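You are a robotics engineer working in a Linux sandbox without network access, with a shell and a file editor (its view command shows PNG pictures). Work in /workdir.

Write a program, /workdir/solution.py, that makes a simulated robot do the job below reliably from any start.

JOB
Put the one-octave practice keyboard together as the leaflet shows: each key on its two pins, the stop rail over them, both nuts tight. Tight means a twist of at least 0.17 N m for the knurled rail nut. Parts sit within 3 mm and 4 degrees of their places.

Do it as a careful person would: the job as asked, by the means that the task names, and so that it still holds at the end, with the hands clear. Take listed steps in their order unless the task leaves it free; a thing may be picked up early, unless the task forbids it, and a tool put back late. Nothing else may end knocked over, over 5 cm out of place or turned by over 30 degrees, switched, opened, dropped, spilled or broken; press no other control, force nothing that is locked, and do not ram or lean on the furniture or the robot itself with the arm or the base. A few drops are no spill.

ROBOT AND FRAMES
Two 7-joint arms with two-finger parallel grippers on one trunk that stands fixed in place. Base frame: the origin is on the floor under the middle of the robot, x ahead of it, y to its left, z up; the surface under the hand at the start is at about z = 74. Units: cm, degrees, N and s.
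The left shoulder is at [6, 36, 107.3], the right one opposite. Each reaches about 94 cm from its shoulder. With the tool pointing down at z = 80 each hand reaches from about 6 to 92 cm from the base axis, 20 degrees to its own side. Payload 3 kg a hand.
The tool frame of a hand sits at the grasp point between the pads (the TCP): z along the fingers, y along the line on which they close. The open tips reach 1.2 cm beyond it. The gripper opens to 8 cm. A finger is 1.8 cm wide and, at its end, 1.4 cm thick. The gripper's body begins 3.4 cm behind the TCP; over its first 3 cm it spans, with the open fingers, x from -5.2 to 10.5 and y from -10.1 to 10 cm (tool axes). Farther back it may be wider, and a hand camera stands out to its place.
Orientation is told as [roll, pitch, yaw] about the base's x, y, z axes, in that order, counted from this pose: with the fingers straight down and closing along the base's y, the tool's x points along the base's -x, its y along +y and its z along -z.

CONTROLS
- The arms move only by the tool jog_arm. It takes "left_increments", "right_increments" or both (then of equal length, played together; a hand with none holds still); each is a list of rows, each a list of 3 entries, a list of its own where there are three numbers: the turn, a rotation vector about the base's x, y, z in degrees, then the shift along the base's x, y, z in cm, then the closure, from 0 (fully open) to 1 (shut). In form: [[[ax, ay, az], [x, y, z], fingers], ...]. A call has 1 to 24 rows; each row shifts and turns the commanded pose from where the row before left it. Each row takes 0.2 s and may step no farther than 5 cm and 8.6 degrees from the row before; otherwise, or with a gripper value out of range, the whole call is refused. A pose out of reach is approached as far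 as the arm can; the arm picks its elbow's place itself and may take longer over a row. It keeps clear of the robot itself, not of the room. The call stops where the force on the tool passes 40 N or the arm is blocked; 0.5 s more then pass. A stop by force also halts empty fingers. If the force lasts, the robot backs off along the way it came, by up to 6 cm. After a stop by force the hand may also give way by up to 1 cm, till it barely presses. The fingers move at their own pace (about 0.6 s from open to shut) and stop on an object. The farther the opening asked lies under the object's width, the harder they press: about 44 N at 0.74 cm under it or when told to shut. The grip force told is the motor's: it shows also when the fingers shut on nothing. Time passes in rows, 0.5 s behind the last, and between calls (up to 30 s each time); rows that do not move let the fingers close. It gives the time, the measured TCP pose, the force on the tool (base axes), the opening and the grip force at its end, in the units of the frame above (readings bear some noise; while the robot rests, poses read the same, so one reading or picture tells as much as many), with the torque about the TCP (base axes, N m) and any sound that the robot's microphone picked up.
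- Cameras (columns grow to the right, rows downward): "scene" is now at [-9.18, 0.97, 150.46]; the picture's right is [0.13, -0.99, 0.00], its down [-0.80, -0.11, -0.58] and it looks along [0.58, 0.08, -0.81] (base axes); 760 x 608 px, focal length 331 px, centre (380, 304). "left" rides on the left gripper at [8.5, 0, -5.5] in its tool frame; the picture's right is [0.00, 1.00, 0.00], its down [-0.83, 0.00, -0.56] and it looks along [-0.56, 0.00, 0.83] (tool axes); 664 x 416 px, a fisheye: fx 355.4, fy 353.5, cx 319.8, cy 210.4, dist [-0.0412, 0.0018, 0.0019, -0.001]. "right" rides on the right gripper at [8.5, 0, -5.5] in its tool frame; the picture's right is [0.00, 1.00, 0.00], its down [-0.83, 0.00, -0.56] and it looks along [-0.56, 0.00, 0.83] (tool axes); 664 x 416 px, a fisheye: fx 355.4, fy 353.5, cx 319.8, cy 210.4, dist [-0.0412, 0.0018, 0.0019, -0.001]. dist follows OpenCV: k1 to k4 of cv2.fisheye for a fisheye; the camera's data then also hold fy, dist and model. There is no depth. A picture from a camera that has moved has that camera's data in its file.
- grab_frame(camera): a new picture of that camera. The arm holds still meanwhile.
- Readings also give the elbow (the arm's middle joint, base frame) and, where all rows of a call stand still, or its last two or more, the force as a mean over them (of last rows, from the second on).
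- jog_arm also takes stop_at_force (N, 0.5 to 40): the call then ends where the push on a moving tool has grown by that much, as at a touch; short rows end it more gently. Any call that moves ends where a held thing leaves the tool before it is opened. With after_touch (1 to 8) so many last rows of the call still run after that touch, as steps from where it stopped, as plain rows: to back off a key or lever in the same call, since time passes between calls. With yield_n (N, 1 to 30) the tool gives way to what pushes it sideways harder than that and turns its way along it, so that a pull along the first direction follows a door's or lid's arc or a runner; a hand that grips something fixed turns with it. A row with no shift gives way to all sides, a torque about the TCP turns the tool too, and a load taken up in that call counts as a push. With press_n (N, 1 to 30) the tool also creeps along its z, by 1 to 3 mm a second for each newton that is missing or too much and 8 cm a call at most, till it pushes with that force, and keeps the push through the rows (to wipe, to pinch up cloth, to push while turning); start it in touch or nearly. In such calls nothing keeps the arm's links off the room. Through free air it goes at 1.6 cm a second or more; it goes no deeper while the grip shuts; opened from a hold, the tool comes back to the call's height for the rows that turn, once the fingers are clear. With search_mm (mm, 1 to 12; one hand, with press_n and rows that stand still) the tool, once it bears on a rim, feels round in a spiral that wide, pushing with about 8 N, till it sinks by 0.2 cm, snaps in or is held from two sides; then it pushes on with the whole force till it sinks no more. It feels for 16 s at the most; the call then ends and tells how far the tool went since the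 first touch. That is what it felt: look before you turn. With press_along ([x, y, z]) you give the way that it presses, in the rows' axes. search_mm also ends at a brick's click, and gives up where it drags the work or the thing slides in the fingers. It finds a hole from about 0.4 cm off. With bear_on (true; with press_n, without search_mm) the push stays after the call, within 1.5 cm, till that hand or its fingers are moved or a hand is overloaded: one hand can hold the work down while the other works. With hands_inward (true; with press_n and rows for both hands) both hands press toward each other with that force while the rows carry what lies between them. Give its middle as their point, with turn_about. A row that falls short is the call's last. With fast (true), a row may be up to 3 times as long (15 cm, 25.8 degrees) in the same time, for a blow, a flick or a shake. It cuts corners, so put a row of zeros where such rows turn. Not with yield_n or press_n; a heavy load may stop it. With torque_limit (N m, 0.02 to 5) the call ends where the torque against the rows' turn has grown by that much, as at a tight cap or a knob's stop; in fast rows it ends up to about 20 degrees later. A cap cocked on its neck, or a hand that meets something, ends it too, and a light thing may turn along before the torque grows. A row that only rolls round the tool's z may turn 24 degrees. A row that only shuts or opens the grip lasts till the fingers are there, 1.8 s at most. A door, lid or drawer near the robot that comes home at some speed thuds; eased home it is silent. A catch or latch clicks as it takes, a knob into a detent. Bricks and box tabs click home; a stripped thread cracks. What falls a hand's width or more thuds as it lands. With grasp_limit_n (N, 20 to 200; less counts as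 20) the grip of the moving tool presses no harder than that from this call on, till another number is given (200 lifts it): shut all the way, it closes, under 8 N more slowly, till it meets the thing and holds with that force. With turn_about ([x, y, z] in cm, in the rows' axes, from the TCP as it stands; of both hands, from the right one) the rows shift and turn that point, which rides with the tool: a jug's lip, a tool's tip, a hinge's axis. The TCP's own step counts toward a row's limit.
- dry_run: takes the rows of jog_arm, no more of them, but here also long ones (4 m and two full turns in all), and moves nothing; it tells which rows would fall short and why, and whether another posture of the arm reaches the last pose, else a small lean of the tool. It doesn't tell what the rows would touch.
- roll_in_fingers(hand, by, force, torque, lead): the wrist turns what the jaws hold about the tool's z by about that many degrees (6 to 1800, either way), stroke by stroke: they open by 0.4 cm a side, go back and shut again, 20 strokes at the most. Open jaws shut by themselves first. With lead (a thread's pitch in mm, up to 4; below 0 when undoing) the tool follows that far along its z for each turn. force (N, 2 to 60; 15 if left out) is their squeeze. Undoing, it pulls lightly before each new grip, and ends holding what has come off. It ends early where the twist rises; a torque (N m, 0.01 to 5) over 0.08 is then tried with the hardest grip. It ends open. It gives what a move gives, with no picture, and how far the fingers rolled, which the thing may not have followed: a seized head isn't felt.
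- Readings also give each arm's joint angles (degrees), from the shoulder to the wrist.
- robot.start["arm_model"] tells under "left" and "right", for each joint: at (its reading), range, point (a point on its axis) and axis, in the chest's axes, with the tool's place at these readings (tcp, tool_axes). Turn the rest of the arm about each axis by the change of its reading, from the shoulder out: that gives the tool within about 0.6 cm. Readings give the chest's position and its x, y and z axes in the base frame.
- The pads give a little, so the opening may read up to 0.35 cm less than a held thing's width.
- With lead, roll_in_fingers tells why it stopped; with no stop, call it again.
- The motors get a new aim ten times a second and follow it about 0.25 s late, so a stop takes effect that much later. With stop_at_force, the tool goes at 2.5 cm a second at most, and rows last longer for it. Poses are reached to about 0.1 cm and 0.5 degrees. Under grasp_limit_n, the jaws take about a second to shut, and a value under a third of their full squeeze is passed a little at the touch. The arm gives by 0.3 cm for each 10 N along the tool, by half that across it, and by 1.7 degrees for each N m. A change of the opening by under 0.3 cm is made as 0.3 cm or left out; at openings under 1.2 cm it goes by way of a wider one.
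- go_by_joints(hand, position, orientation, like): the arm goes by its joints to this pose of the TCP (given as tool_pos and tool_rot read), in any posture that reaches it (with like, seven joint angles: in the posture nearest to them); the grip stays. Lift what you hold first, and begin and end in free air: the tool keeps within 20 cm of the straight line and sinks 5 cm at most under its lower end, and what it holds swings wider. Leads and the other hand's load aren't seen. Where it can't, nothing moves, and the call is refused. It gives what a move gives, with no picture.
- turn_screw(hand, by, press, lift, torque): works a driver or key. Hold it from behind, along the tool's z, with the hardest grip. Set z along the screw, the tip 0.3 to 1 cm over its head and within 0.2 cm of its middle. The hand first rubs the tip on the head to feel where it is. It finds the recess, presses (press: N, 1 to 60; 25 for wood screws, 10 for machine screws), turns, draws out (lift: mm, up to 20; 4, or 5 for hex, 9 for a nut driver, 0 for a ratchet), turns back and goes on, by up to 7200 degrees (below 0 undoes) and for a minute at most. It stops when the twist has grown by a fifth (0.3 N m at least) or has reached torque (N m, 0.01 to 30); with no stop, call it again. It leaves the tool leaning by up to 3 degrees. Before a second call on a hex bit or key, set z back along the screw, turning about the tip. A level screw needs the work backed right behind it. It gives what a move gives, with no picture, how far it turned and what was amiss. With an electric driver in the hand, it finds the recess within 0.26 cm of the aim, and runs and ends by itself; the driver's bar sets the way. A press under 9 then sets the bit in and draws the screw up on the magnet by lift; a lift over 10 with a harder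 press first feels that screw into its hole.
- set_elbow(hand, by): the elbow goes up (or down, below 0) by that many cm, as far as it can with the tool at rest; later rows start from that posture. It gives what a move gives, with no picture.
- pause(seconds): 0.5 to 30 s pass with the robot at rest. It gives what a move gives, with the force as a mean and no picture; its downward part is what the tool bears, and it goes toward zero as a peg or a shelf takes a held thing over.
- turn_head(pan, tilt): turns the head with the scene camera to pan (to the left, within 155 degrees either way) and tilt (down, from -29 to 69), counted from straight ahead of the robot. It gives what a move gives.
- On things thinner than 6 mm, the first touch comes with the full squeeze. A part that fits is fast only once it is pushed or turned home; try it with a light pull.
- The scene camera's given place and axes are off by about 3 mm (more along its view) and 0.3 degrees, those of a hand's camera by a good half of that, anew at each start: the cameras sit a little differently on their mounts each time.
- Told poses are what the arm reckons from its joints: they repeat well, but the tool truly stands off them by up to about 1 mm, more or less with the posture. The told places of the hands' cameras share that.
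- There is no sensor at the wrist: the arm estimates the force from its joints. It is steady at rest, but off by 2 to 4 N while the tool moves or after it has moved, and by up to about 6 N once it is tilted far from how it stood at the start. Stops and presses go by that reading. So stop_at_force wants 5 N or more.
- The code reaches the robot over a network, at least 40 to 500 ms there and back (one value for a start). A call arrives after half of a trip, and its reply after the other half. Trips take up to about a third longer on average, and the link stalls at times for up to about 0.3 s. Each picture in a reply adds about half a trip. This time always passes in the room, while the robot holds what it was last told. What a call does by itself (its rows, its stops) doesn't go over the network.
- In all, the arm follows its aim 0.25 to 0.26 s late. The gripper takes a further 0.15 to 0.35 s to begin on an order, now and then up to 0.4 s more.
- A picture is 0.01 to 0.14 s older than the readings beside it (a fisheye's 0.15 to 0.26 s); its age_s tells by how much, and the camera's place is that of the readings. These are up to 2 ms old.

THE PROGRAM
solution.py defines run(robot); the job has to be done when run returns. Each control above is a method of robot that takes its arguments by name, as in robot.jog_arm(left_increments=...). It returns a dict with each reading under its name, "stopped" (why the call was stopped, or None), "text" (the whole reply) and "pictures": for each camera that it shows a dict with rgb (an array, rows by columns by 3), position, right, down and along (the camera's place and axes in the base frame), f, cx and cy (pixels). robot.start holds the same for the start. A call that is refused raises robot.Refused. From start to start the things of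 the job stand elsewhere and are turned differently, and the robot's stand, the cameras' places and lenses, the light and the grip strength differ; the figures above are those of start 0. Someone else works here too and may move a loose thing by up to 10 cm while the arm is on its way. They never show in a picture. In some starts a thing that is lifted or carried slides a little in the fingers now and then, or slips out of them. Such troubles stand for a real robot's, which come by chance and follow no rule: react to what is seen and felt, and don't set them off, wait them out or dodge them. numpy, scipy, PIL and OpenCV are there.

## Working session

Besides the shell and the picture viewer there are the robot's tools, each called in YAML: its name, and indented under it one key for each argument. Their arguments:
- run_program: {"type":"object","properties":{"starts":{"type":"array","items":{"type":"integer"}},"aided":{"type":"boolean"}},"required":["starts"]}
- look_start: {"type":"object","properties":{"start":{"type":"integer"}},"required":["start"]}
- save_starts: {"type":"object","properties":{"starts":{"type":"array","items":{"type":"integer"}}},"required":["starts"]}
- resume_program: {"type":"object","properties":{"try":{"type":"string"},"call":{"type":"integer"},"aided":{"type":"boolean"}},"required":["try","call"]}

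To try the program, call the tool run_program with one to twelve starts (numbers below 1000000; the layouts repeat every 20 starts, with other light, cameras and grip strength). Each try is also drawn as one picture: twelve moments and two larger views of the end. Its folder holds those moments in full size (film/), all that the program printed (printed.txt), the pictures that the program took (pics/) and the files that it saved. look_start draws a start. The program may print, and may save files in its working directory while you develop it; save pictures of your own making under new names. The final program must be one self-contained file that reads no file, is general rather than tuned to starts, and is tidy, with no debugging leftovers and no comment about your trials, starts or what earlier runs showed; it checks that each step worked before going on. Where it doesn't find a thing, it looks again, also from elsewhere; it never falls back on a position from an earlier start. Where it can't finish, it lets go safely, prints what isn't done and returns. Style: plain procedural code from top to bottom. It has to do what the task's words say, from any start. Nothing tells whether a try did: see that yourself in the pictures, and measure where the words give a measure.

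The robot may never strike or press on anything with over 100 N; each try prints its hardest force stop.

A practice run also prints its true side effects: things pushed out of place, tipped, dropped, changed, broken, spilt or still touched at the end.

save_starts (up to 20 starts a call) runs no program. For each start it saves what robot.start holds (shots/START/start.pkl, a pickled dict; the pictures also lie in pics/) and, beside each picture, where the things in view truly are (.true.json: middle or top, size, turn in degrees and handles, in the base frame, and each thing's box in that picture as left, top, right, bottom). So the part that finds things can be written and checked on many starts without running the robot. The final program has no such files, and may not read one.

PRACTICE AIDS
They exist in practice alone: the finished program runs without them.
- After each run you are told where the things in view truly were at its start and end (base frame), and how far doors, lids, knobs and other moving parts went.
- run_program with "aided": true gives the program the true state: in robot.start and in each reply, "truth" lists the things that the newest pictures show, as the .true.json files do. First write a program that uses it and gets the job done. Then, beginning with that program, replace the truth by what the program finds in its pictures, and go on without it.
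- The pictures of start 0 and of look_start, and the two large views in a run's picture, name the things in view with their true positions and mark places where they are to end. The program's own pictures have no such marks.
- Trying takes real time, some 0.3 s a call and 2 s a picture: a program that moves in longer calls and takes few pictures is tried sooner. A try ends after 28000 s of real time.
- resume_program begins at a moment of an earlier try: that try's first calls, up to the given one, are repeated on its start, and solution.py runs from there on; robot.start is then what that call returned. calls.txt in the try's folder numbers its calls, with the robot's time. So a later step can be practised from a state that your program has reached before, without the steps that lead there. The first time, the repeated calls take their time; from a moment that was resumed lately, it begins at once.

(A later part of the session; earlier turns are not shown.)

View /workdir/tmp/m0.png

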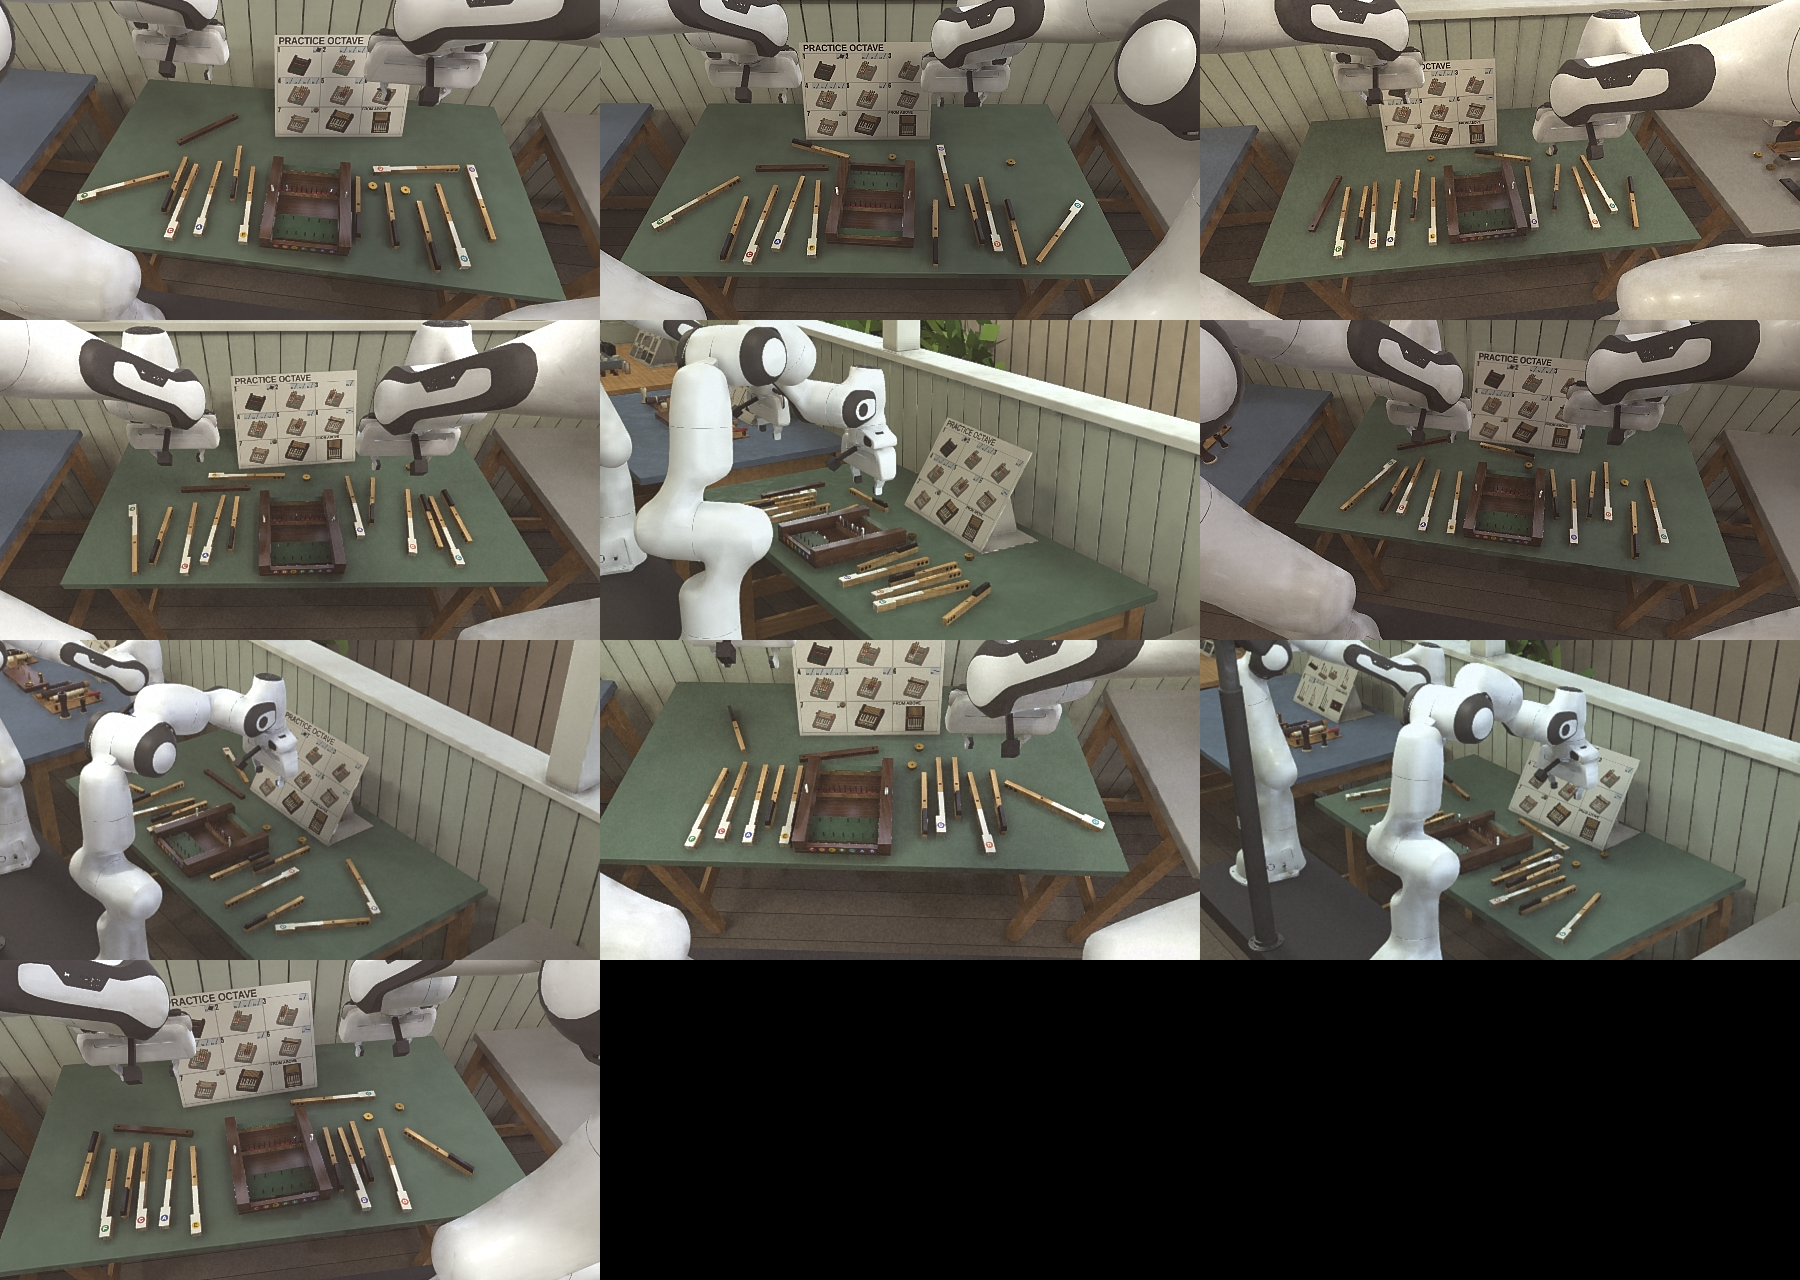

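View /workdir/tmp/m1.png

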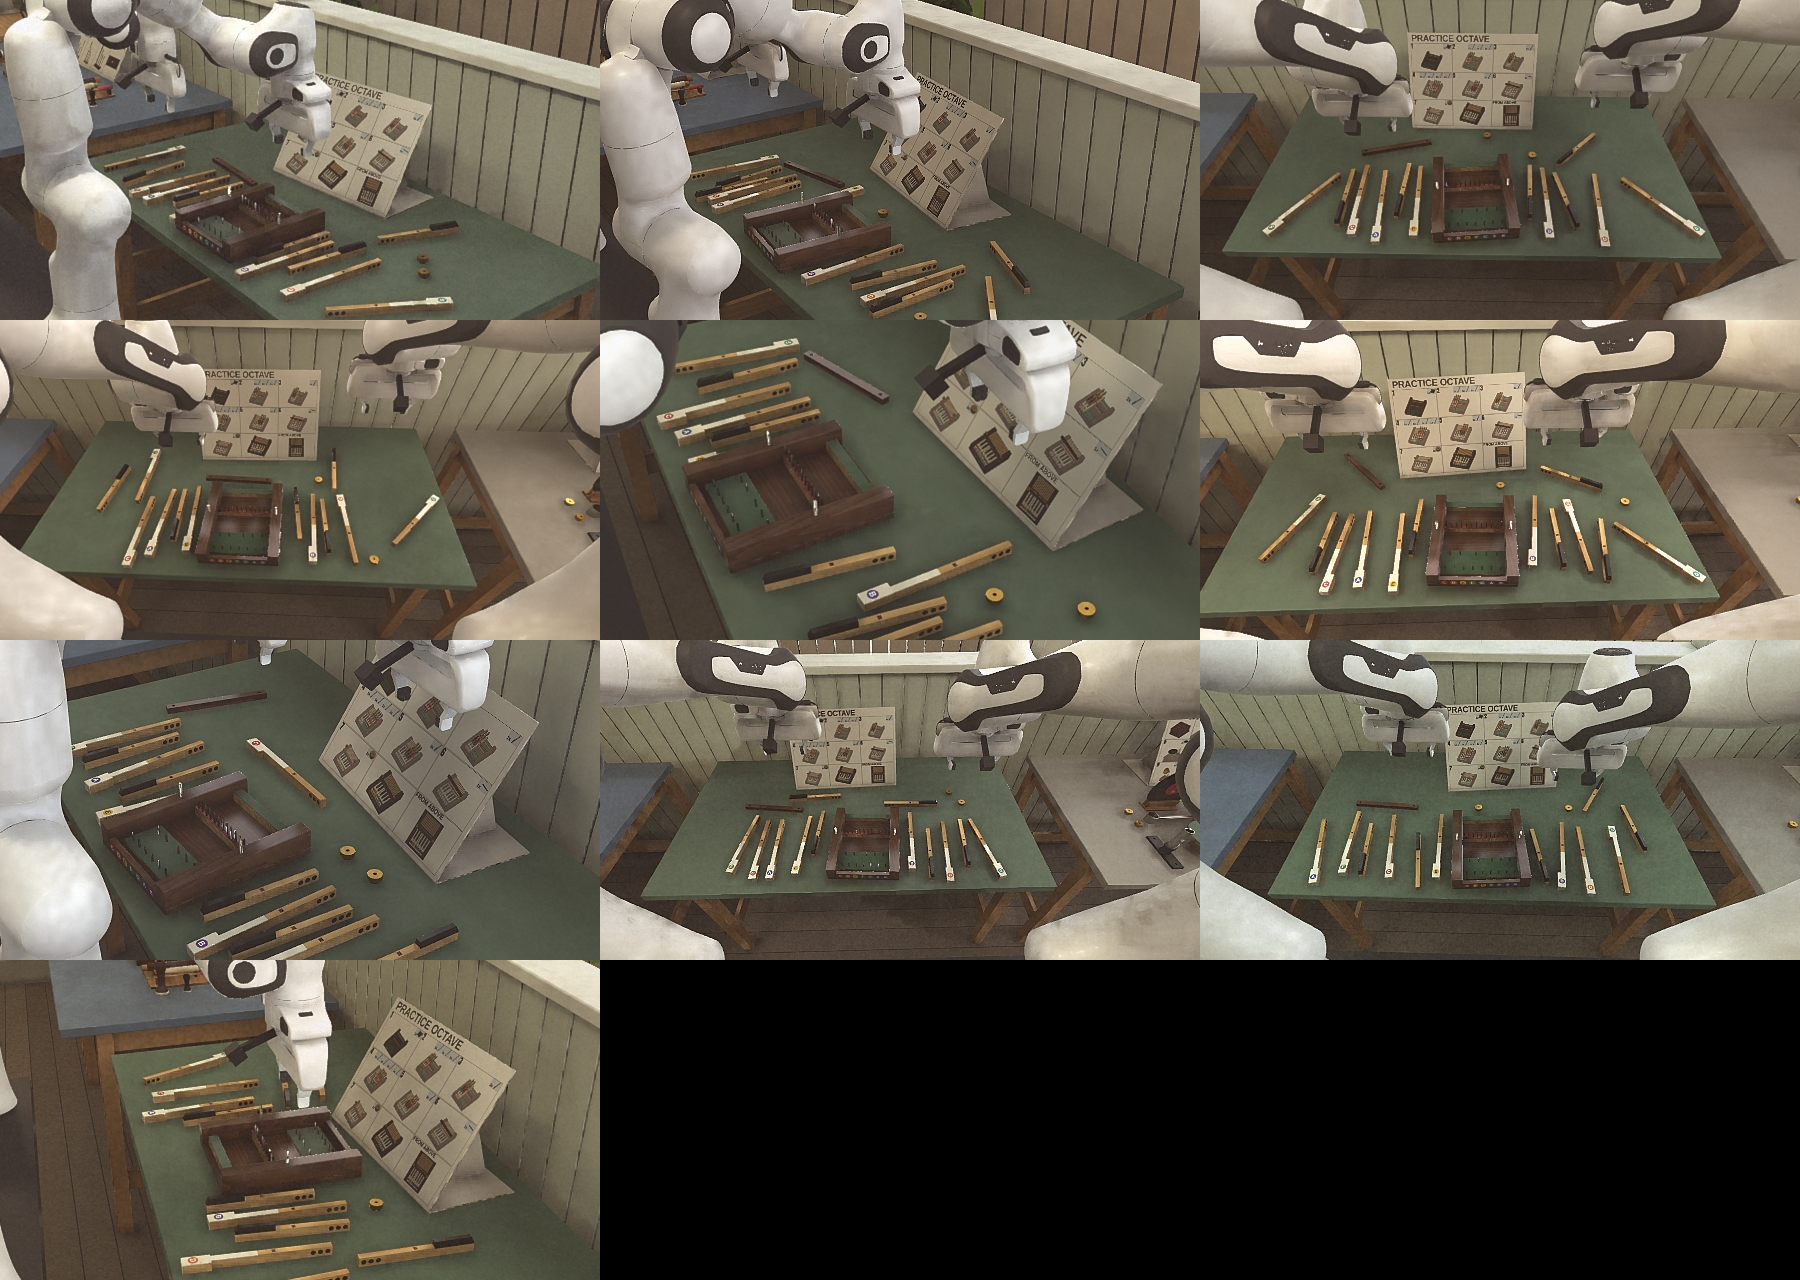

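```bash
cd /workdir; sed -n 130,400p truth_all.txt | sed 's/ {}//; s/\[.*\]//; s/-dotted.*ke[y ]*//; s/  */ /g; s/ 0$//; s/, 7[458]\.[0-9])/)/' | tr '\n' ';' | sed 's/START/\nSTART/g'; echo; python3 -c "
import pickle
for s in range(20):
    d=pickle.load(open(f'shots/{s}/start.pkl','rb'))
    p=d['pictures']
    print(s,p['scene']['position'],p['scene']['f'],p['scene']['rgb'].shape,d.get('head pan, tilt'),d['left_tool_pos'],d['right_tool_pos'],d['chest position'],p['left']['f'],p['left']['rgb'].shape, p['left'].get('model'),p['right']['f'])
"
```

```text
 knurled rail nut (76.7, -9.0) 7.0; black key (55.5, -9.7) -92.0; purple(58.9, -13.6) -91.0; black key (61.7, -18.5) -92.0; orange(53.3, -23.7) -85.0; black key (57.1, -28.8) -90.0; teal(56.1, -42.7) -34.0;
START 8 16; green(57.9, 61.3) -107.0; red(56.3, 49.1) 72.0; black key (80.8, 47.9) 169.0; blue(51.9, 35.9) -100.0; black key (56.0, 29.4) -88.0; key stop rail (67.5, 24.2) 178.0; keyboard frame (58.3, 7.4) -92.0; yellow(79.6, 0.1) -5.0; black key (64.0, -10.3) -87.0; purple(60.7, -14.6) 89.0; black key (59.0, -18.8) -89.0; knurled rail nut (74.4, -20.8) -52.0; knurled rail nut (85.4, -21.9) -8.0; orange(52.9, -23.8) -94.0; black key (54.0, -30.7) -90.0; teal(54.7, -42.7) -69.0;
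START 9 16; black key (54.0, 40.9) 88.0; green(44.7, 33.9) -88.0; black key (47.1, 29.8) -90.0; red(45.9, 25.7) -89.0; key stop rail (64.0, 25.2) -103.0; blue(45.7, 19.8) -92.0; yellow(42.9, 13.5) -87.0; keyboard frame (48.7, -7.5) -86.0; black key (47.6, -22.9) -90.0; purple(44.3, -27.1) -88.0; teal(69.9, -28.0) 0.0; black key (48.8, -31.0) -91.0; knurled rail nut (60.9, -36.4) 6.0; orange(42.6, -37.7) -93.0; knurled rail nut (63.7, -46.8) -133.0; black key (46.2, -51.5) -54.0;
START 10 16; green(60.8, 46.0) 90.0; black key (57.6, 34.5) -81.0; red(58.5, 24.9) -92.0; key stop rail (76.5, 22.9) -94.0; blue(59.5, 19.5) -90.0; black key (62.3, 13.6) -91.0; yellow(59.6, 6.8) -85.0; keyboard frame (60.0, -8.7) -88.0; black key (62.1, -23.0) -90.0; purple(57.1, -26.9) -91.0; black key (64.7, -32.5) 85.0; black key (89.9, -35.6) 72.0; orange(60.0, -39.9) -93.0; knurled rail nut (82.1, -44.8) 83.0; knurled rail nut (77.5, -49.7) 119.0; teal(61.7, -55.4) 61.0;
START 11 16; green(56.6, 55.7) 83.0; black key (56.5, 46.2) -83.0; black key (49.5, 42.2) -90.0; key stop rail (72.6, 39.2) 103.0; red(54.5, 39.1) -90.0; blue(53.2, 34.4) -86.0; yellow(64.9, 22.8) 89.0; knurled rail nut (74.5, 7.5) 142.0; keyboard frame (54.5, 6.4) -96.0; purple(55.0, -9.4) -90.0; black key (59.5, -18.6) -99.0; orange(60.6, -24.9) -93.0; black key (57.1, -28.8) -90.0; black key (82.5, -30.1) -20.0; knurled rail nut (54.0, -35.6) -64.0; teal(67.3, -42.5) -37.0;
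START 12 16; green(52.8, 50.6) -123.0; black key (55.6, 39.8) -88.0; red(54.9, 35.3) -88.0; blue(52.5, 29.1) -85.0; key stop rail (77.3, 28.6) 105.0; black key (58.4, 23.5) -92.0; yellow(54.6, 19.1) -87.0; keyboard frame (55.1, 2.8) -85.0; knurled rail nut (83.4, -1.1) 175.0; black key (58.3, -13.7) -94.0; knurled rail nut (73.7, -15.8) -139.0; purple(54.5, -17.7) -90.0; black key (55.3, -23.6) -79.0; black key (76.9, -30.6) -134.0; orange(52.1, -32.9) -95.0; teal(53.6, -50.4) -51.0;
START 13 16; black key (63.9, 58.9) 83.0; green(70.8, 49.7) 90.0; red(46.9, 44.2) -91.0; blue(50.4, 38.8) -92.0; black key (53.2, 34.1) -87.0; yellow(52.2, 29.7) -87.0; key stop rail (69.9, 17.4) -92.0; keyboard frame (50.1, 13.5) -90.0; black key (55.1, -3.0) 94.0; purple(50.1, -7.5) -90.0; knurled rail nut (70.4, -10.3) -81.0; black key (50.5, -11.5) -87.0; black key (76.3, -16.0) 86.0; orange(50.1, -18.1) 95.0; knurled rail nut (38.7, -24.7) 45.0; teal(54.0, -39.9) 48.0;
START 14 16; green(49.4, 54.8) 85.0; black key (49.4, 47.0) -88.0; red(42.5, 39.1) -89.0; key stop rail (66.8, 39.0) -69.0; blue(44.3, 33.4) -88.0; black key (47.1, 29.2) -90.0; yellow(44.5, 24.3) -90.0; keyboard frame (44.1, 9.3) -88.0; black key (44.7, -8.3) -95.0; purple(59.1, -15.9) -87.0; black key (47.0, -20.9) -95.0; knurled rail nut (64.6, -23.7) -118.0; orange(42.1, -24.9) -90.0; black key (52.1, -28.8) -91.0; knurled rail nut (75.4, -31.6) -173.0; teal(45.4, -34.5) -97.0;
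START 15 16; green(58.2, 50.5) 65.0; black key (52.2, 40.1) -93.0; red(48.8, 35.1) -95.0; key stop rail (82.3, 35.0) 41.0; blue(49.8, 28.7) -87.0; yellow(48.4, 19.6) -89.0; black key (56.9, 15.2) -94.0; keyboard frame (50.9, -1.1) -93.0; knurled rail nut (73.1, -10.0) -155.0; purple(54.9, -18.0) -98.0; black key (51.5, -24.4) -91.0; orange(52.6, -30.2) 93.0; black key (75.8, -33.2) -31.0; black key (47.1, -36.4) -99.0; knurled rail nut (64.5, -47.5) -78.0; teal(46.0, -50.3) -50.0;
START 16 16; key stop rail (63.6, 45.1) 170.0; green(39.5, 39.4) -90.0; black key (39.5, 34.0) -87.0; blue(40.0, 27.1) -81.0; black key (41.9, 19.5) -86.0; yellow(38.6, 13.7) -92.0; red(62.7, 12.0) -177.0; keyboard frame (39.5, -2.3) -84.0; knurled rail nut (59.8, -15.7) 37.0; black key (42.0, -18.2) -89.0; knurled rail nut (60.4, -23.2) 43.0; purple(39.7, -23.8) -85.0; black key (42.1, -28.4) -90.0; orange(41.8, -32.8) -88.0; black key (53.4, -40.5) 92.0; teal(47.9, -48.9) 81.0;
START 17 16; green(57.1, 45.4) -98.0; key stop rail (74.9, 39.3) 83.0; red(54.5, 39.1) -90.0; blue(54.6, 34.2) -88.0; yellow(56.1, 25.2) -93.0; black key (80.3, 23.8) -176.0; black key (61.3, 20.3) -94.0; keyboard frame (55.1, 3.3) -93.0; purple(57.0, -12.3) -92.0; black key (75.4, -14.2) -2.0; black key (51.0, -18.5) -93.0; orange(52.0, -24.3) -94.0; knurled rail nut (82.1, -30.6) 28.0; black key (55.4, -30.9) -93.0; knurled rail nut (75.6, -34.3) -121.0; teal(53.1, -37.9) -79.0;
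START 18 16; blue(47.9, 52.9) -77.0; green(51.9, 43.4) -87.0; black key (48.9, 37.9) -84.0; key stop rail (69.2, 35.7) -94.0; red(50.6, 29.8) -83.0; black key (44.9, 20.6) 98.0; yellow(51.1, 14.8) -87.0; knurled rail nut (68.5, 2.3) 141.0; keyboard frame (49.7, -1.4) -86.0; black key (47.9, -17.3) -82.0; purple(48.7, -24.5) -97.0; knurled rail nut (69.2, -30.2) 114.0; orange(46.9, -31.5) -92.0; black key (76.4, -40.8) 59.0; teal(47.4, -42.2) 86.0; black key (60.4, -50.7) -86.0;
START 19 16; green(55.1, 41.7) 111.0; yellow(85.6, 28.2) 165.0; red(56.8, 27.3) -89.0; black key (75.0, 22.7) -13.0; blue(53.2, 18.3) -86.0; black key (58.9, 13.4) -87.0; key stop rail (68.3, 8.2) 174.0; keyboard frame (64.5, -7.7) 90.0; black key (56.9, -22.7) -94.0; purple(58.8, -27.7) -93.0; knurled rail nut (77.2, -30.1) 26.0; black key (59.8, -33.7) -96.0; orange(51.8, -39.7) -95.0; black key (78.3, -45.9) 87.0; teal(52.0, -49.1) -89.0; knurled rail nut (70.8, -57.8) 124.0;
0 [ -9.18   0.97 150.46] 331.2 (608, 760, 3) [7.7, 54.2] [57.64, 31.78, 105.84] [49.38, -16.88, 110.1] [-0.01, -0.0, 107.32] 355.4 (416, 664, 3) fisheye 355.4
1 [-8.7500e+00  5.0000e-02  1.5093e+02] 343.5 (608, 760, 3) [0.3, 50.6] [62.08, 29.17, 104.08] [65.16, -18.57, 101.12] [0.01, 0.0, 107.31] 355.4 (416, 664, 3) fisheye 355.4
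2 [ -8.87  -0.8  150.83] 301.5 (608, 760, 3) [-6.1, 51.3] [61.58, 15.29, 107.71] [43.19, -28.35, 103.62] [-0.02, 0.01, 107.29] 355.4 (416, 664, 3) fisheye 355.4
3 [-8.6200e+00 -7.0000e-02  1.5113e+02] 333.2 (608, 760, 3) [-0.5, 49.1] [56.76, 23.81, 100.27] [49.2, -26.47, 103.81] [-0.01, -0.0, 107.31] 355.4 (416, 664, 3) fisheye 355.4
4 [ -39.3  -174.49  165.42] 835.2 (608, 760, 3) None [48.54, 29.86, 104.68] [56.53, -9.08, 99.55] [-0.01, 0.0, 107.3] 355.4 (416, 664, 3) fisheye 355.4
5 [ -9.16   1.22 150.53] 303.5 (608, 760, 3) [9.5, 53.7] [52.96, 24.17, 100.33] [54.4, -17.08, 104.47] [0.0, -0.01, 107.31] 355.4 (416, 664, 3) fisheye 355.4
6 [ -54.53 -178.3   222.69] 835.2 (608, 760, 3) None [53.49, 30.13, 105.87] [60.06, -21.33, 109.62] [-0.0, -0.01, 107.33] 355.4 (416, 664, 3) fisheye 355.4
7 [ -9.26   0.21 150.29] 380.2 (608, 760, 3) [1.6, 55.6] [61.68, 27.4, 109.28] [50.6, -20.84, 99.44] [0.0, 0.01, 107.31] 355.4 (416, 664, 3) fisheye 355.4
8 [ -85.06 -175.24  195.55] 835.2 (608, 760, 3) None [53.77, 22.94, 107.72] [63.36, -25.86, 104.25] [-0.0, 0.0, 107.28] 355.4 (416, 664, 3) fisheye 355.4
9 [ -9.04  -0.98 150.62] 358.4 (608, 760, 3) [-7.6, 52.9] [51.63, 16.83, 104.36] [58.54, -33.54, 100.19] [0.01, 0.01, 107.29] 355.4 (416, 664, 3) fisheye 355.4
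10 [ -42.15 -158.35  164.81] 835.2 (608, 760, 3) None [49.59, 13.8, 102.56] [55.13, -31.26, 104.25] [-0.01, -0.01, 107.3] 355.4 (416, 664, 3) fisheye 355.4
11 [ -30.95 -147.24  168.19] 835.2 (608, 760, 3) None [50.76, 21.93, 108.83] [53.87, -22.1, 108.83] [-0.02, -0.01, 107.29] 355.4 (416, 664, 3) fisheye 355.4
12 [-8.7800e+00  9.0000e-02  1.5089e+02] 343.4 (608, 760, 3) [0.6, 50.9] [53.9, 25.71, 101.89] [57.44, -29.46, 106.37] [-0.02, 0.01, 107.31] 355.4 (416, 664, 3) fisheye 355.4
13 [ -8.89   0.27 150.75] 309.8 (608, 760, 3) [2.0, 52.0] [58.34, 28.46, 99.78] [62.16, -23.09, 107.78] [-0.0, 0.01, 107.3] 355.4 (416, 664, 3) fisheye 355.4
14 [ 15.05 -91.15 168.28] 835.2 (608, 760, 3) None [57.05, 23.4, 109.07] [61.98, -22.71, 108.82] [-0.02, 0.01, 107.3] 355.4 (416, 664, 3) fisheye 355.4
15 [ -8.64  -0.29 151.11] 350.3 (608, 760, 3) [-2.1, 49.3] [48.94, 25.14, 109.83] [49.49, -20.93, 109.51] [0.01, -0.03, 107.29] 355.4 (416, 664, 3) fisheye 355.4
16 [  -3.07 -109.65  162.47] 835.2 (608, 760, 3) None [57.92, 15.29, 100.67] [62.79, -27.83, 107.91] [-0.01, 0.0, 107.29] 355.4 (416, 664, 3) fisheye 355.4
17 [ -8.71  -0.19 151.  ] 285.4 (608, 760, 3) [-1.4, 50.1] [59.13, 22.95, 109.85] [53.91, -25.27, 107.73] [0.01, -0.01, 107.32] 355.4 (416, 664, 3) fisheye 355.4
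18 [ -8.82   0.18 150.85] 297.1 (608, 760, 3) [1.4, 51.3] [56.73, 19.27, 106.32] [52.6, -22.44, 102.62] [0.01, 0.01, 107.29] 355.4 (416, 664, 3) fisheye 355.4
19 [  24.08 -151.39  161.04] 835.2 (608, 760, 3) None [66.91, 13.93, 102.95] [59.03, -36.29, 104.54] [-0.0, 0.0, 107.3] 355.4 (416, 664, 3) fisheye 355.4
```

```bash
cd /workdir; cat > lib0.py <<'EOF'
import numpy as np, cv2, pickle, json
from scipy.spatial.transform import Rotation as Rot
R0=np.diag([-1.,1.,-1.])
def tool_R(rpy): return Rot.from_euler('xyz',rpy,degrees=True).as_matrix()@R0
def project(cam,P):
    P=np.asarray(P,float)-cam['position']
    x=P@cam['right'];y=P@cam['down'];z=P@cam['along']
    if cam.get('model')=='fisheye':
        r=np.hypot(x,y)+1e-12; t=np.arctan2(r,z); k=cam['dist']; t2=t*t
        td=t*(1+t2*(k[0]+t2*(k[1]+t2*(k[2]+t2*k[3]))))
        return np.stack([cam['cx']+cam['f']*td*x/r,cam['cy']+cam['fy']*td*y/r],-1)
    return np.stack([cam['cx']+cam['f']*x/z,cam['cy']+cam['f']*y/z],-1)
def rays(cam,uv):
    uv=np.asarray(uv,float)
    a=(uv[...,0]-cam['cx'])/cam['f'];b=(uv[...,1]-cam['cy'])/cam.get('fy',cam['f'])
    if cam.get('model')=='fisheye':
        td=np.hypot(a,b)+1e-12;t=td.copy();k=cam['dist']
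        for _ in range(12):
            t2=t*t;t=td/(1+t2*(k[0]+t2*(k[1]+t2*(k[2]+t2*k[3]))))
        s=np.sin(t)/td;x,y,z=a*s,b*s,np.cos(t)
    else:
        n=np.sqrt(a*a+b*b+1);x,y,z=a/n,b/n,1/n
    return x[...,None]*cam['right']+y[...,None]*cam['down']+z[...,None]*cam['along']
def hit(cam,uv,z):
    d=rays(cam,uv);return cam['position']+d*((z-cam['position'][2])/d[...,2])[...,None]
def tri(cams,uvs):
    A=np.zeros((3,3));b=np.zeros(3)
    for c,uv in zip(cams,uvs):
        d=rays(c,np.array(uv,float));M=np.eye(3)-np.outer(d,d);A+=M;b+=M@c['position']
    return np.linalg.solve(A,b)
def load(path):
    c=json.load(open(path+'.json'))
    for k in ('position','right','down','along','dist'):
        if k in c:c[k]=np.array(c[k],float)
    c['rgb']=cv2.imread(path+'.png')[...,::-1].copy()
    return c
EOF
python3 -c "
from lib0 import *
c=load('shots/0/pics/000_scene'); r=load('shots/0/pics/000_right')
print(hit(c,[[375,236],[503,236],[245,180],[590,205],[668,402],[165,353]],74))
print(hit(r,[[251,256],[503,235]],74))
a=hit(c,[375,236],74)
for z in (95,98,100,102): print(hit(c,[374,135],z))
"
```

```text
[[ 72.94356418  13.72527609  74.        ]
 [ 78.65471235 -28.63810595  74.        ]
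 [ 97.4266015   68.42530804  74.        ]
 [ 99.46166411 -61.23450381  74.        ]
 [ 26.37169783 -62.39372979  74.        ]
 [ 22.64754263  61.04204496  74.        ]]
[[ 78.07965563 -27.71667894  74.        ]
 [ 74.1789558   13.74183283  74.        ]]
[97.55986168 17.33568923 95.        ]
[91.78597807 16.45041935 98.        ]
[ 87.93672233  15.86023943 100.        ]
[ 84.08746659  15.2700595  102.        ]
```

```bash
cd /workdir; cat > explore_head.py <<'EOF'
import numpy as np, cv2, pickle
from scipy.spatial.transform import Rotation as Rot
R0=np.diag([-1.,1.,-1.])
def tool_R(rpy): return Rot.from_euler('xyz',rpy,degrees=True).as_matrix()@R0
class S: pass
def setup(robot):
    S.robot=robot; S.r=robot.start; S.grip={'left':0.,'right':0.}
def pose(h): return np.array(S.r[h+'_tool_pos']),tool_R(S.r[h+'_tool_rot'])
def move(h,p,rpy=None,grip=None,step=4.5,**kw):
    p0,Ra=pose(h); Rb=Ra if rpy is None else tool_R(rpy)
    if grip is not None:S.grip[h]=grip
    rv=Rot.from_matrix(Rb@Ra.T).as_rotvec(degrees=True); d=np.array(p,float)-p0
    n=max(1,int(np.ceil(max(np.linalg.norm(d)/step,np.linalg.norm(rv)/8))))
    rows=[[list(rv/n),list(d/n),S.grip[h]]]*n
    while rows:
        S.r=S.robot.jog_arm(**{h+'_increments':rows[:24]},**kw); rows=rows[24:]
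        if S.r['stopped']: print('STOP',S.r['stopped']); break
    return S.r
def look(h,cam,rpy):
    R=tool_R(rpy); move(h,np.array(cam,float)-R@np.array([8.5,0,-5.5]),rpy)
    r=S.robot.grab_frame(camera=h); return r['pictures'][h]
EOF
cat explore_head.py > solution.py; cat >> solution.py <<'EOF'
def run(robot):
    setup(robot)
    r=move('left',[50,42,106],[0,0,0]); print(r['text']); print(r.keys(), r['pictures'].keys())
    a=np.array([73.6,13.7,74.]);b=np.array([78.4,-28,74.]);u=(b-a)/np.linalg.norm(b-a)
    back=np.array([-u[1],u[0],0]); up=back*0.5+np.array([0,0,0.866]); n=-back*0.866+np.array([0,0,.5])
    yaw=np.degrees(np.arctan2(back[1],back[0]))
    for v in (24,15.5,7):
        for s in (35,21,7):
            c=a+u*s+up*v+n*16+np.array([0,0,3.0 if v<10 else 0])
            look('right',c,[0,-24 if v>10 else -16,yaw])
            print(S.r['right_tool_pos'],S.r['right_tool_rot'])
    move('right',[55,-5,105],[0,0,0])
    for c,rpy in [([45,1,105],[0,34,0]),([38,1,92],[0,34,0]),([45,1,92],[0,34,0]),([52,1,92],[0,34,0]),([24,1,92],[0,0,0]),([33,1,92],[0,0,0]),([42,1,92],[0,0,0])]:
        look('right',c,rpy); print(S.r['right_tool_pos'],S.r['right_tool_rot'])
    r=robot.grab_frame(camera='right'); print(r['text'], r.keys())
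EOF
```

```text
(no output)
```

run_program:
  starts: [0]

```text
start 0: the program ran to its end; ended at 34 s after 35 calls; force stops 0; side effects: none; picture: runs/002_start0/film.png
truly, at the start (base frame, cm): keyboard frame middle [45.4, 0.9, 78.0], turned -89.0 degrees; yellow-dotted white key middle [44.4, 17.6, 74.9], turned -85.0 degrees; black key middle [55.1, 23.3, 75.4], turned -84.0 degrees; blue-dotted white key middle [45.2, 28.9, 74.9], turned -89.0 degrees; red-dotted white key middle [43.1, 35.7, 74.9], turned -91.0 degrees; black key middle [48.2, 39.9, 75.4], turned -90.0 degrees; green-dotted white key middle [45.2, 54.3, 74.9], turned -152.0 degrees; black key middle [47.1, -13.0, 75.4], turned -90.0 degrees; purple-dotted white key middle [53.8, -47.4, 74.9], turned 93.0 degrees; black key middle [45.9, -22.1, 75.4], turned -86.0 degrees; orange-dotted white key middle [63.3, -30.5, 74.9], turned -171.0 degrees; black key middle [40.4, -31.1, 75.4], turned -83.0 degrees; teal-dotted white key middle [44.9, -37.7, 74.9], turned -83.0 degrees; key stop rail middle [73.1, 36.8, 74.7], turned -45.0 degrees; knurled rail nut middle [54.5, -26.6, 74.7], turned 169.0 degrees; knurled rail nut middle [54.9, -17.3, 74.7], turned 33.0 degrees
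truly, at the end (base frame, cm): keyboard frame middle [45.4, 0.9, 78.0], turned -89.0 degrees; yellow-dotted white key middle [44.4, 17.6, 74.9], turned -85.0 degrees; black key middle [55.1, 23.3, 75.4], turned -84.0 degrees; blue-dotted white key middle [45.2, 28.9, 74.9], turned -89.0 degrees; red-dotted white key middle [43.1, 35.7, 74.9], turned -91.0 degrees; black key middle [48.2, 39.9, 75.4], turned -90.0 degrees; green-dotted white key middle [45.2, 54.3, 74.9], turned -152.0 degrees; black key middle [47.1, -13.0, 75.4], turned -90.0 degrees; purple-dotted white key middle [53.8, -47.4, 74.9], turned 93.0 degrees; black key middle [45.9, -22.1, 75.4], turned -86.0 degrees; orange-dotted white key middle [63.3, -30.5, 74.9], turned -171.0 degrees; black key middle [40.4, -31.1, 75.4], turned -83.0 degrees; teal-dotted white key middle [44.9, -37.7, 74.9], turned -83.0 degrees; key stop rail middle [73.1, 36.8, 74.7], turned -45.0 degrees; knurled rail nut middle [54.5, -26.6, 74.7], turned 169.0 degrees; knurled rail nut middle [54.9, -17.3, 74.7], turned 33.0 degrees
time: 1.2
left_tool_pos: [49.99, 42.01, 106.0]
left_tool_rot: [-0.2, -0.1, 0.0]
left_wrist_force: [0.3, 0.7, 1.2]
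left_torque: [-0.19, -0.06, -0.07]
left_finger_gap: 8.0
left_gripper_force: 0.1
left_joint angles: [-3.0, -17.2, -4.6, 139.0, -1.4, 58.1, -6.7]
left_elbow: [4.5, 36.61, 139.9]
right_tool_pos: [49.4, -16.89, 110.09]
right_tool_rot: [0.0, -0.1, 0.1]
right_wrist_force: [1.0, 0.2, 0.9]
right_torque: [-0.1, 0.26, 0.15]
right_finger_gap: 8.0
right_gripper_force: 0.1
right_joint angles: [14.8, -14.1, 8.4, 129.6, 2.2, 64.4, 21.9]
right_elbow: [5.88, -34.81, 139.91]
left joints allow a turn about the tool's z of: [210.0, -130.0]
chest position: [0.01, -0.02, 107.32]
chest axes: [[1.0, 0.0001, -0.0002], [-0.0001, 1.0, 0.0001], [0.0002, -0.0001, 1.0]]
head pan, tilt: [7.7, 54.2]
dict_keys(['stopped', 'text', 'time', 'left_tool_pos', 'left_tool_rot', 'left_wrist_force', 'left_torque', 'left_finger_gap', 'left_gripper_force', 'left_joint angles', 'left_elbow', 'right_tool_pos', 'right_tool_rot', 'right_wrist_force', 'right_torque', 'right_finger_gap', 'right_gripper_force', 'right_joint angles', 'right_elbow', "left joints allow a turn about the tool's z of", 'chest position', 'chest axes', 'head pan, tilt', 'pictures']) dict_keys([])
[85.69, -20.12, 101.28] [0.2, -23.9, 6.6]
[84.1, -6.31, 101.03] [-0.5, -23.8, 6.6]
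[82.55, 5.96, 101.24] [0.4, -24.2, 6.3]
[81.47, -20.69, 93.95] [-0.1, -24.0, 6.7]
[79.89, -6.74, 93.86] [-0.3, -23.9, 6.6]
[78.28, 7.22, 93.84] [0.2, -24.2, 6.5]
[76.92, -21.06, 88.09] [0.4, -16.0, 6.8]
[75.4, -7.27, 88.16] [-0.3, -16.0, 6.5]
[73.68, 6.61, 88.07] [-0.6, -15.9, 6.4]
[49.0, 0.95, 95.72] [0.1, 34.1, 0.1]
[41.96, 1.01, 82.59] [0.2, 34.1, 0.1]
[49.02, 1.0, 82.68] [-0.4, 33.9, -0.1]
[55.91, 0.91, 82.71] [0.2, 33.9, -0.2]
[32.6, 1.09, 86.48] [-0.1, 0.0, 0.2]
[41.44, 1.01, 86.5] [-0.1, 0.0, -0.3]
[50.5, 0.93, 86.51] [-0.1, 0.1, 0.2]
taken dict_keys(['stopped', 'text', 'taken', 'pictures'])
```

```bash
cd /workdir; ls runs/002_start0 runs/002_start0/pics; cat runs/002_start0/calls.txt | head -20; cat > mont.py <<'EOF'
import sys,cv2,numpy as np
# mont.py out cols scale rot files...
out,cols,sc,rot=sys.argv[1],int(sys.argv[2]),float(sys.argv[3]),int(sys.argv[4])
ims=[]
for f in sys.argv[5:]:
    im=cv2.imread(f)
    if rot: im=im[::-1,::-1].copy()
    im=cv2.resize(im,None,fx=sc,fy=sc,interpolation=cv2.INTER_CUBIC if sc>1 else cv2.INTER_AREA)
    cv2.putText(im,f.split('/')[-1][:-4],(4,14),0,0.5,(0,255,255),1)
    ims.append(im)
h=max(i.shape[0] for i in ims);w=max(i.shape[1] for i in ims)
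W=np.zeros((h*((len(ims)+cols-1)//cols),w*cols,3),np.uint8)
for i,im in enumerate(ims): W[(i//cols)*h:(i//cols)*h+im.shape[0],(i%cols)*w:(i%cols)*w+im.shape[1]]=im
cv2.imwrite(out,W)
EOF
f=($(ls runs/002_start0/pics/*right.png)); echo ${#f[@]}; python3 mont.py tmp/a.png 3 1 1 ${f[3]} ${f[2]} ${f[1]} ${f[6]} ${f[5]} ${f[4]} ${f[9]} ${f[8]} ${f[7]}
```

```text
runs/002_start0:
calls.txt
film
film.png
pics
printed.txt
solution.py

runs/002_start0/pics:
000_left.json
000_left.png
000_right.json
000_right.png
000_scene.json
000_scene.png
003_right.json
003_right.png
006_right.json
006_right.png
008_right.json
008_right.png
010_right.json
010_right.png
013_right.json
013_right.png
015_right.json
015_right.png
017_right.json
017_right.png
020_right.json
020_right.png
022_right.json
022_right.png
026_right.json
026_right.png
028_right.json
028_right.png
030_right.json
030_right.png
032_right.json
032_right.png
035_right.json
035_right.png
037_right.json
037_right.png
039_right.json
039_right.png
040_right.json
040_right.png
1 1.2 s jog_arm
2 3.8 s jog_arm
3 3.9 s grab_frame
4 5.4 s jog_arm
5 5.5 s grab_frame
6 7.2 s jog_arm
7 7.4 s grab_frame
8 10.1 s jog_arm
9 10.2 s grab_frame
10 11.8 s jog_arm
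11 11.9 s grab_frame
12 13.5 s jog_arm
13 13.6 s grab_frame
14 15.7 s jog_arm
15 15.9 s grab_frame
16 17.5 s jog_arm
17 17.6 s grab_frame
18 19.1 s jog_arm
19 19.2 s grab_frame
20 21.5 s jog_arm
18
```

View /workdir/tmp/a.png

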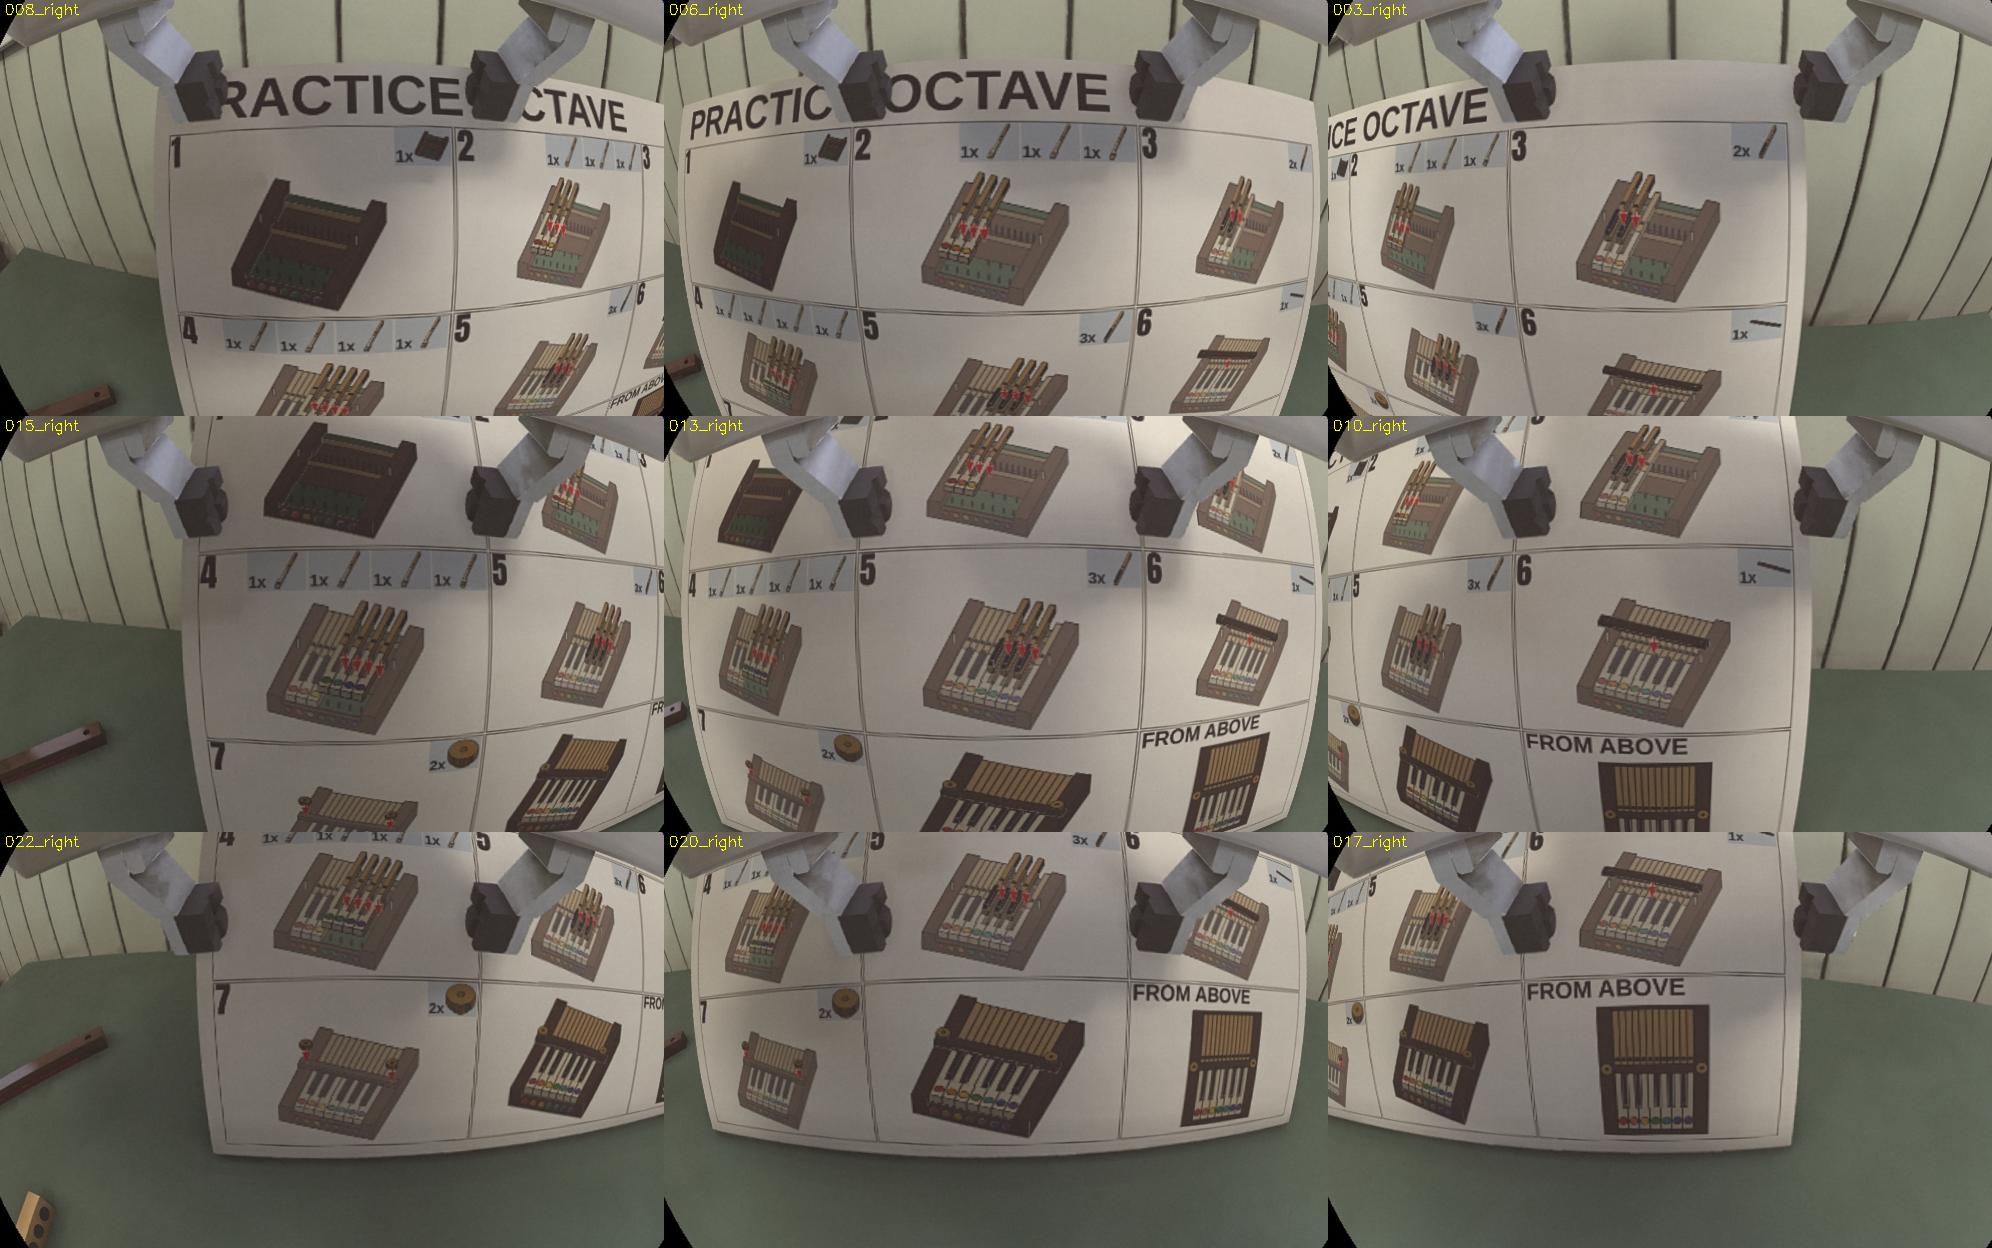

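```bash
cd /workdir; p=runs/002_start0/pics; python3 mont.py tmp/a.png 2 1.5 1 $p/026_right.png $p/028_right.png $p/030_right.png $p/032_right.png;  python3 mont.py tmp/b.png 2 1.5 1 $p/035_right.png $p/037_right.png $p/039_right.png $p/017_right.png
```

```text
(no output)
```

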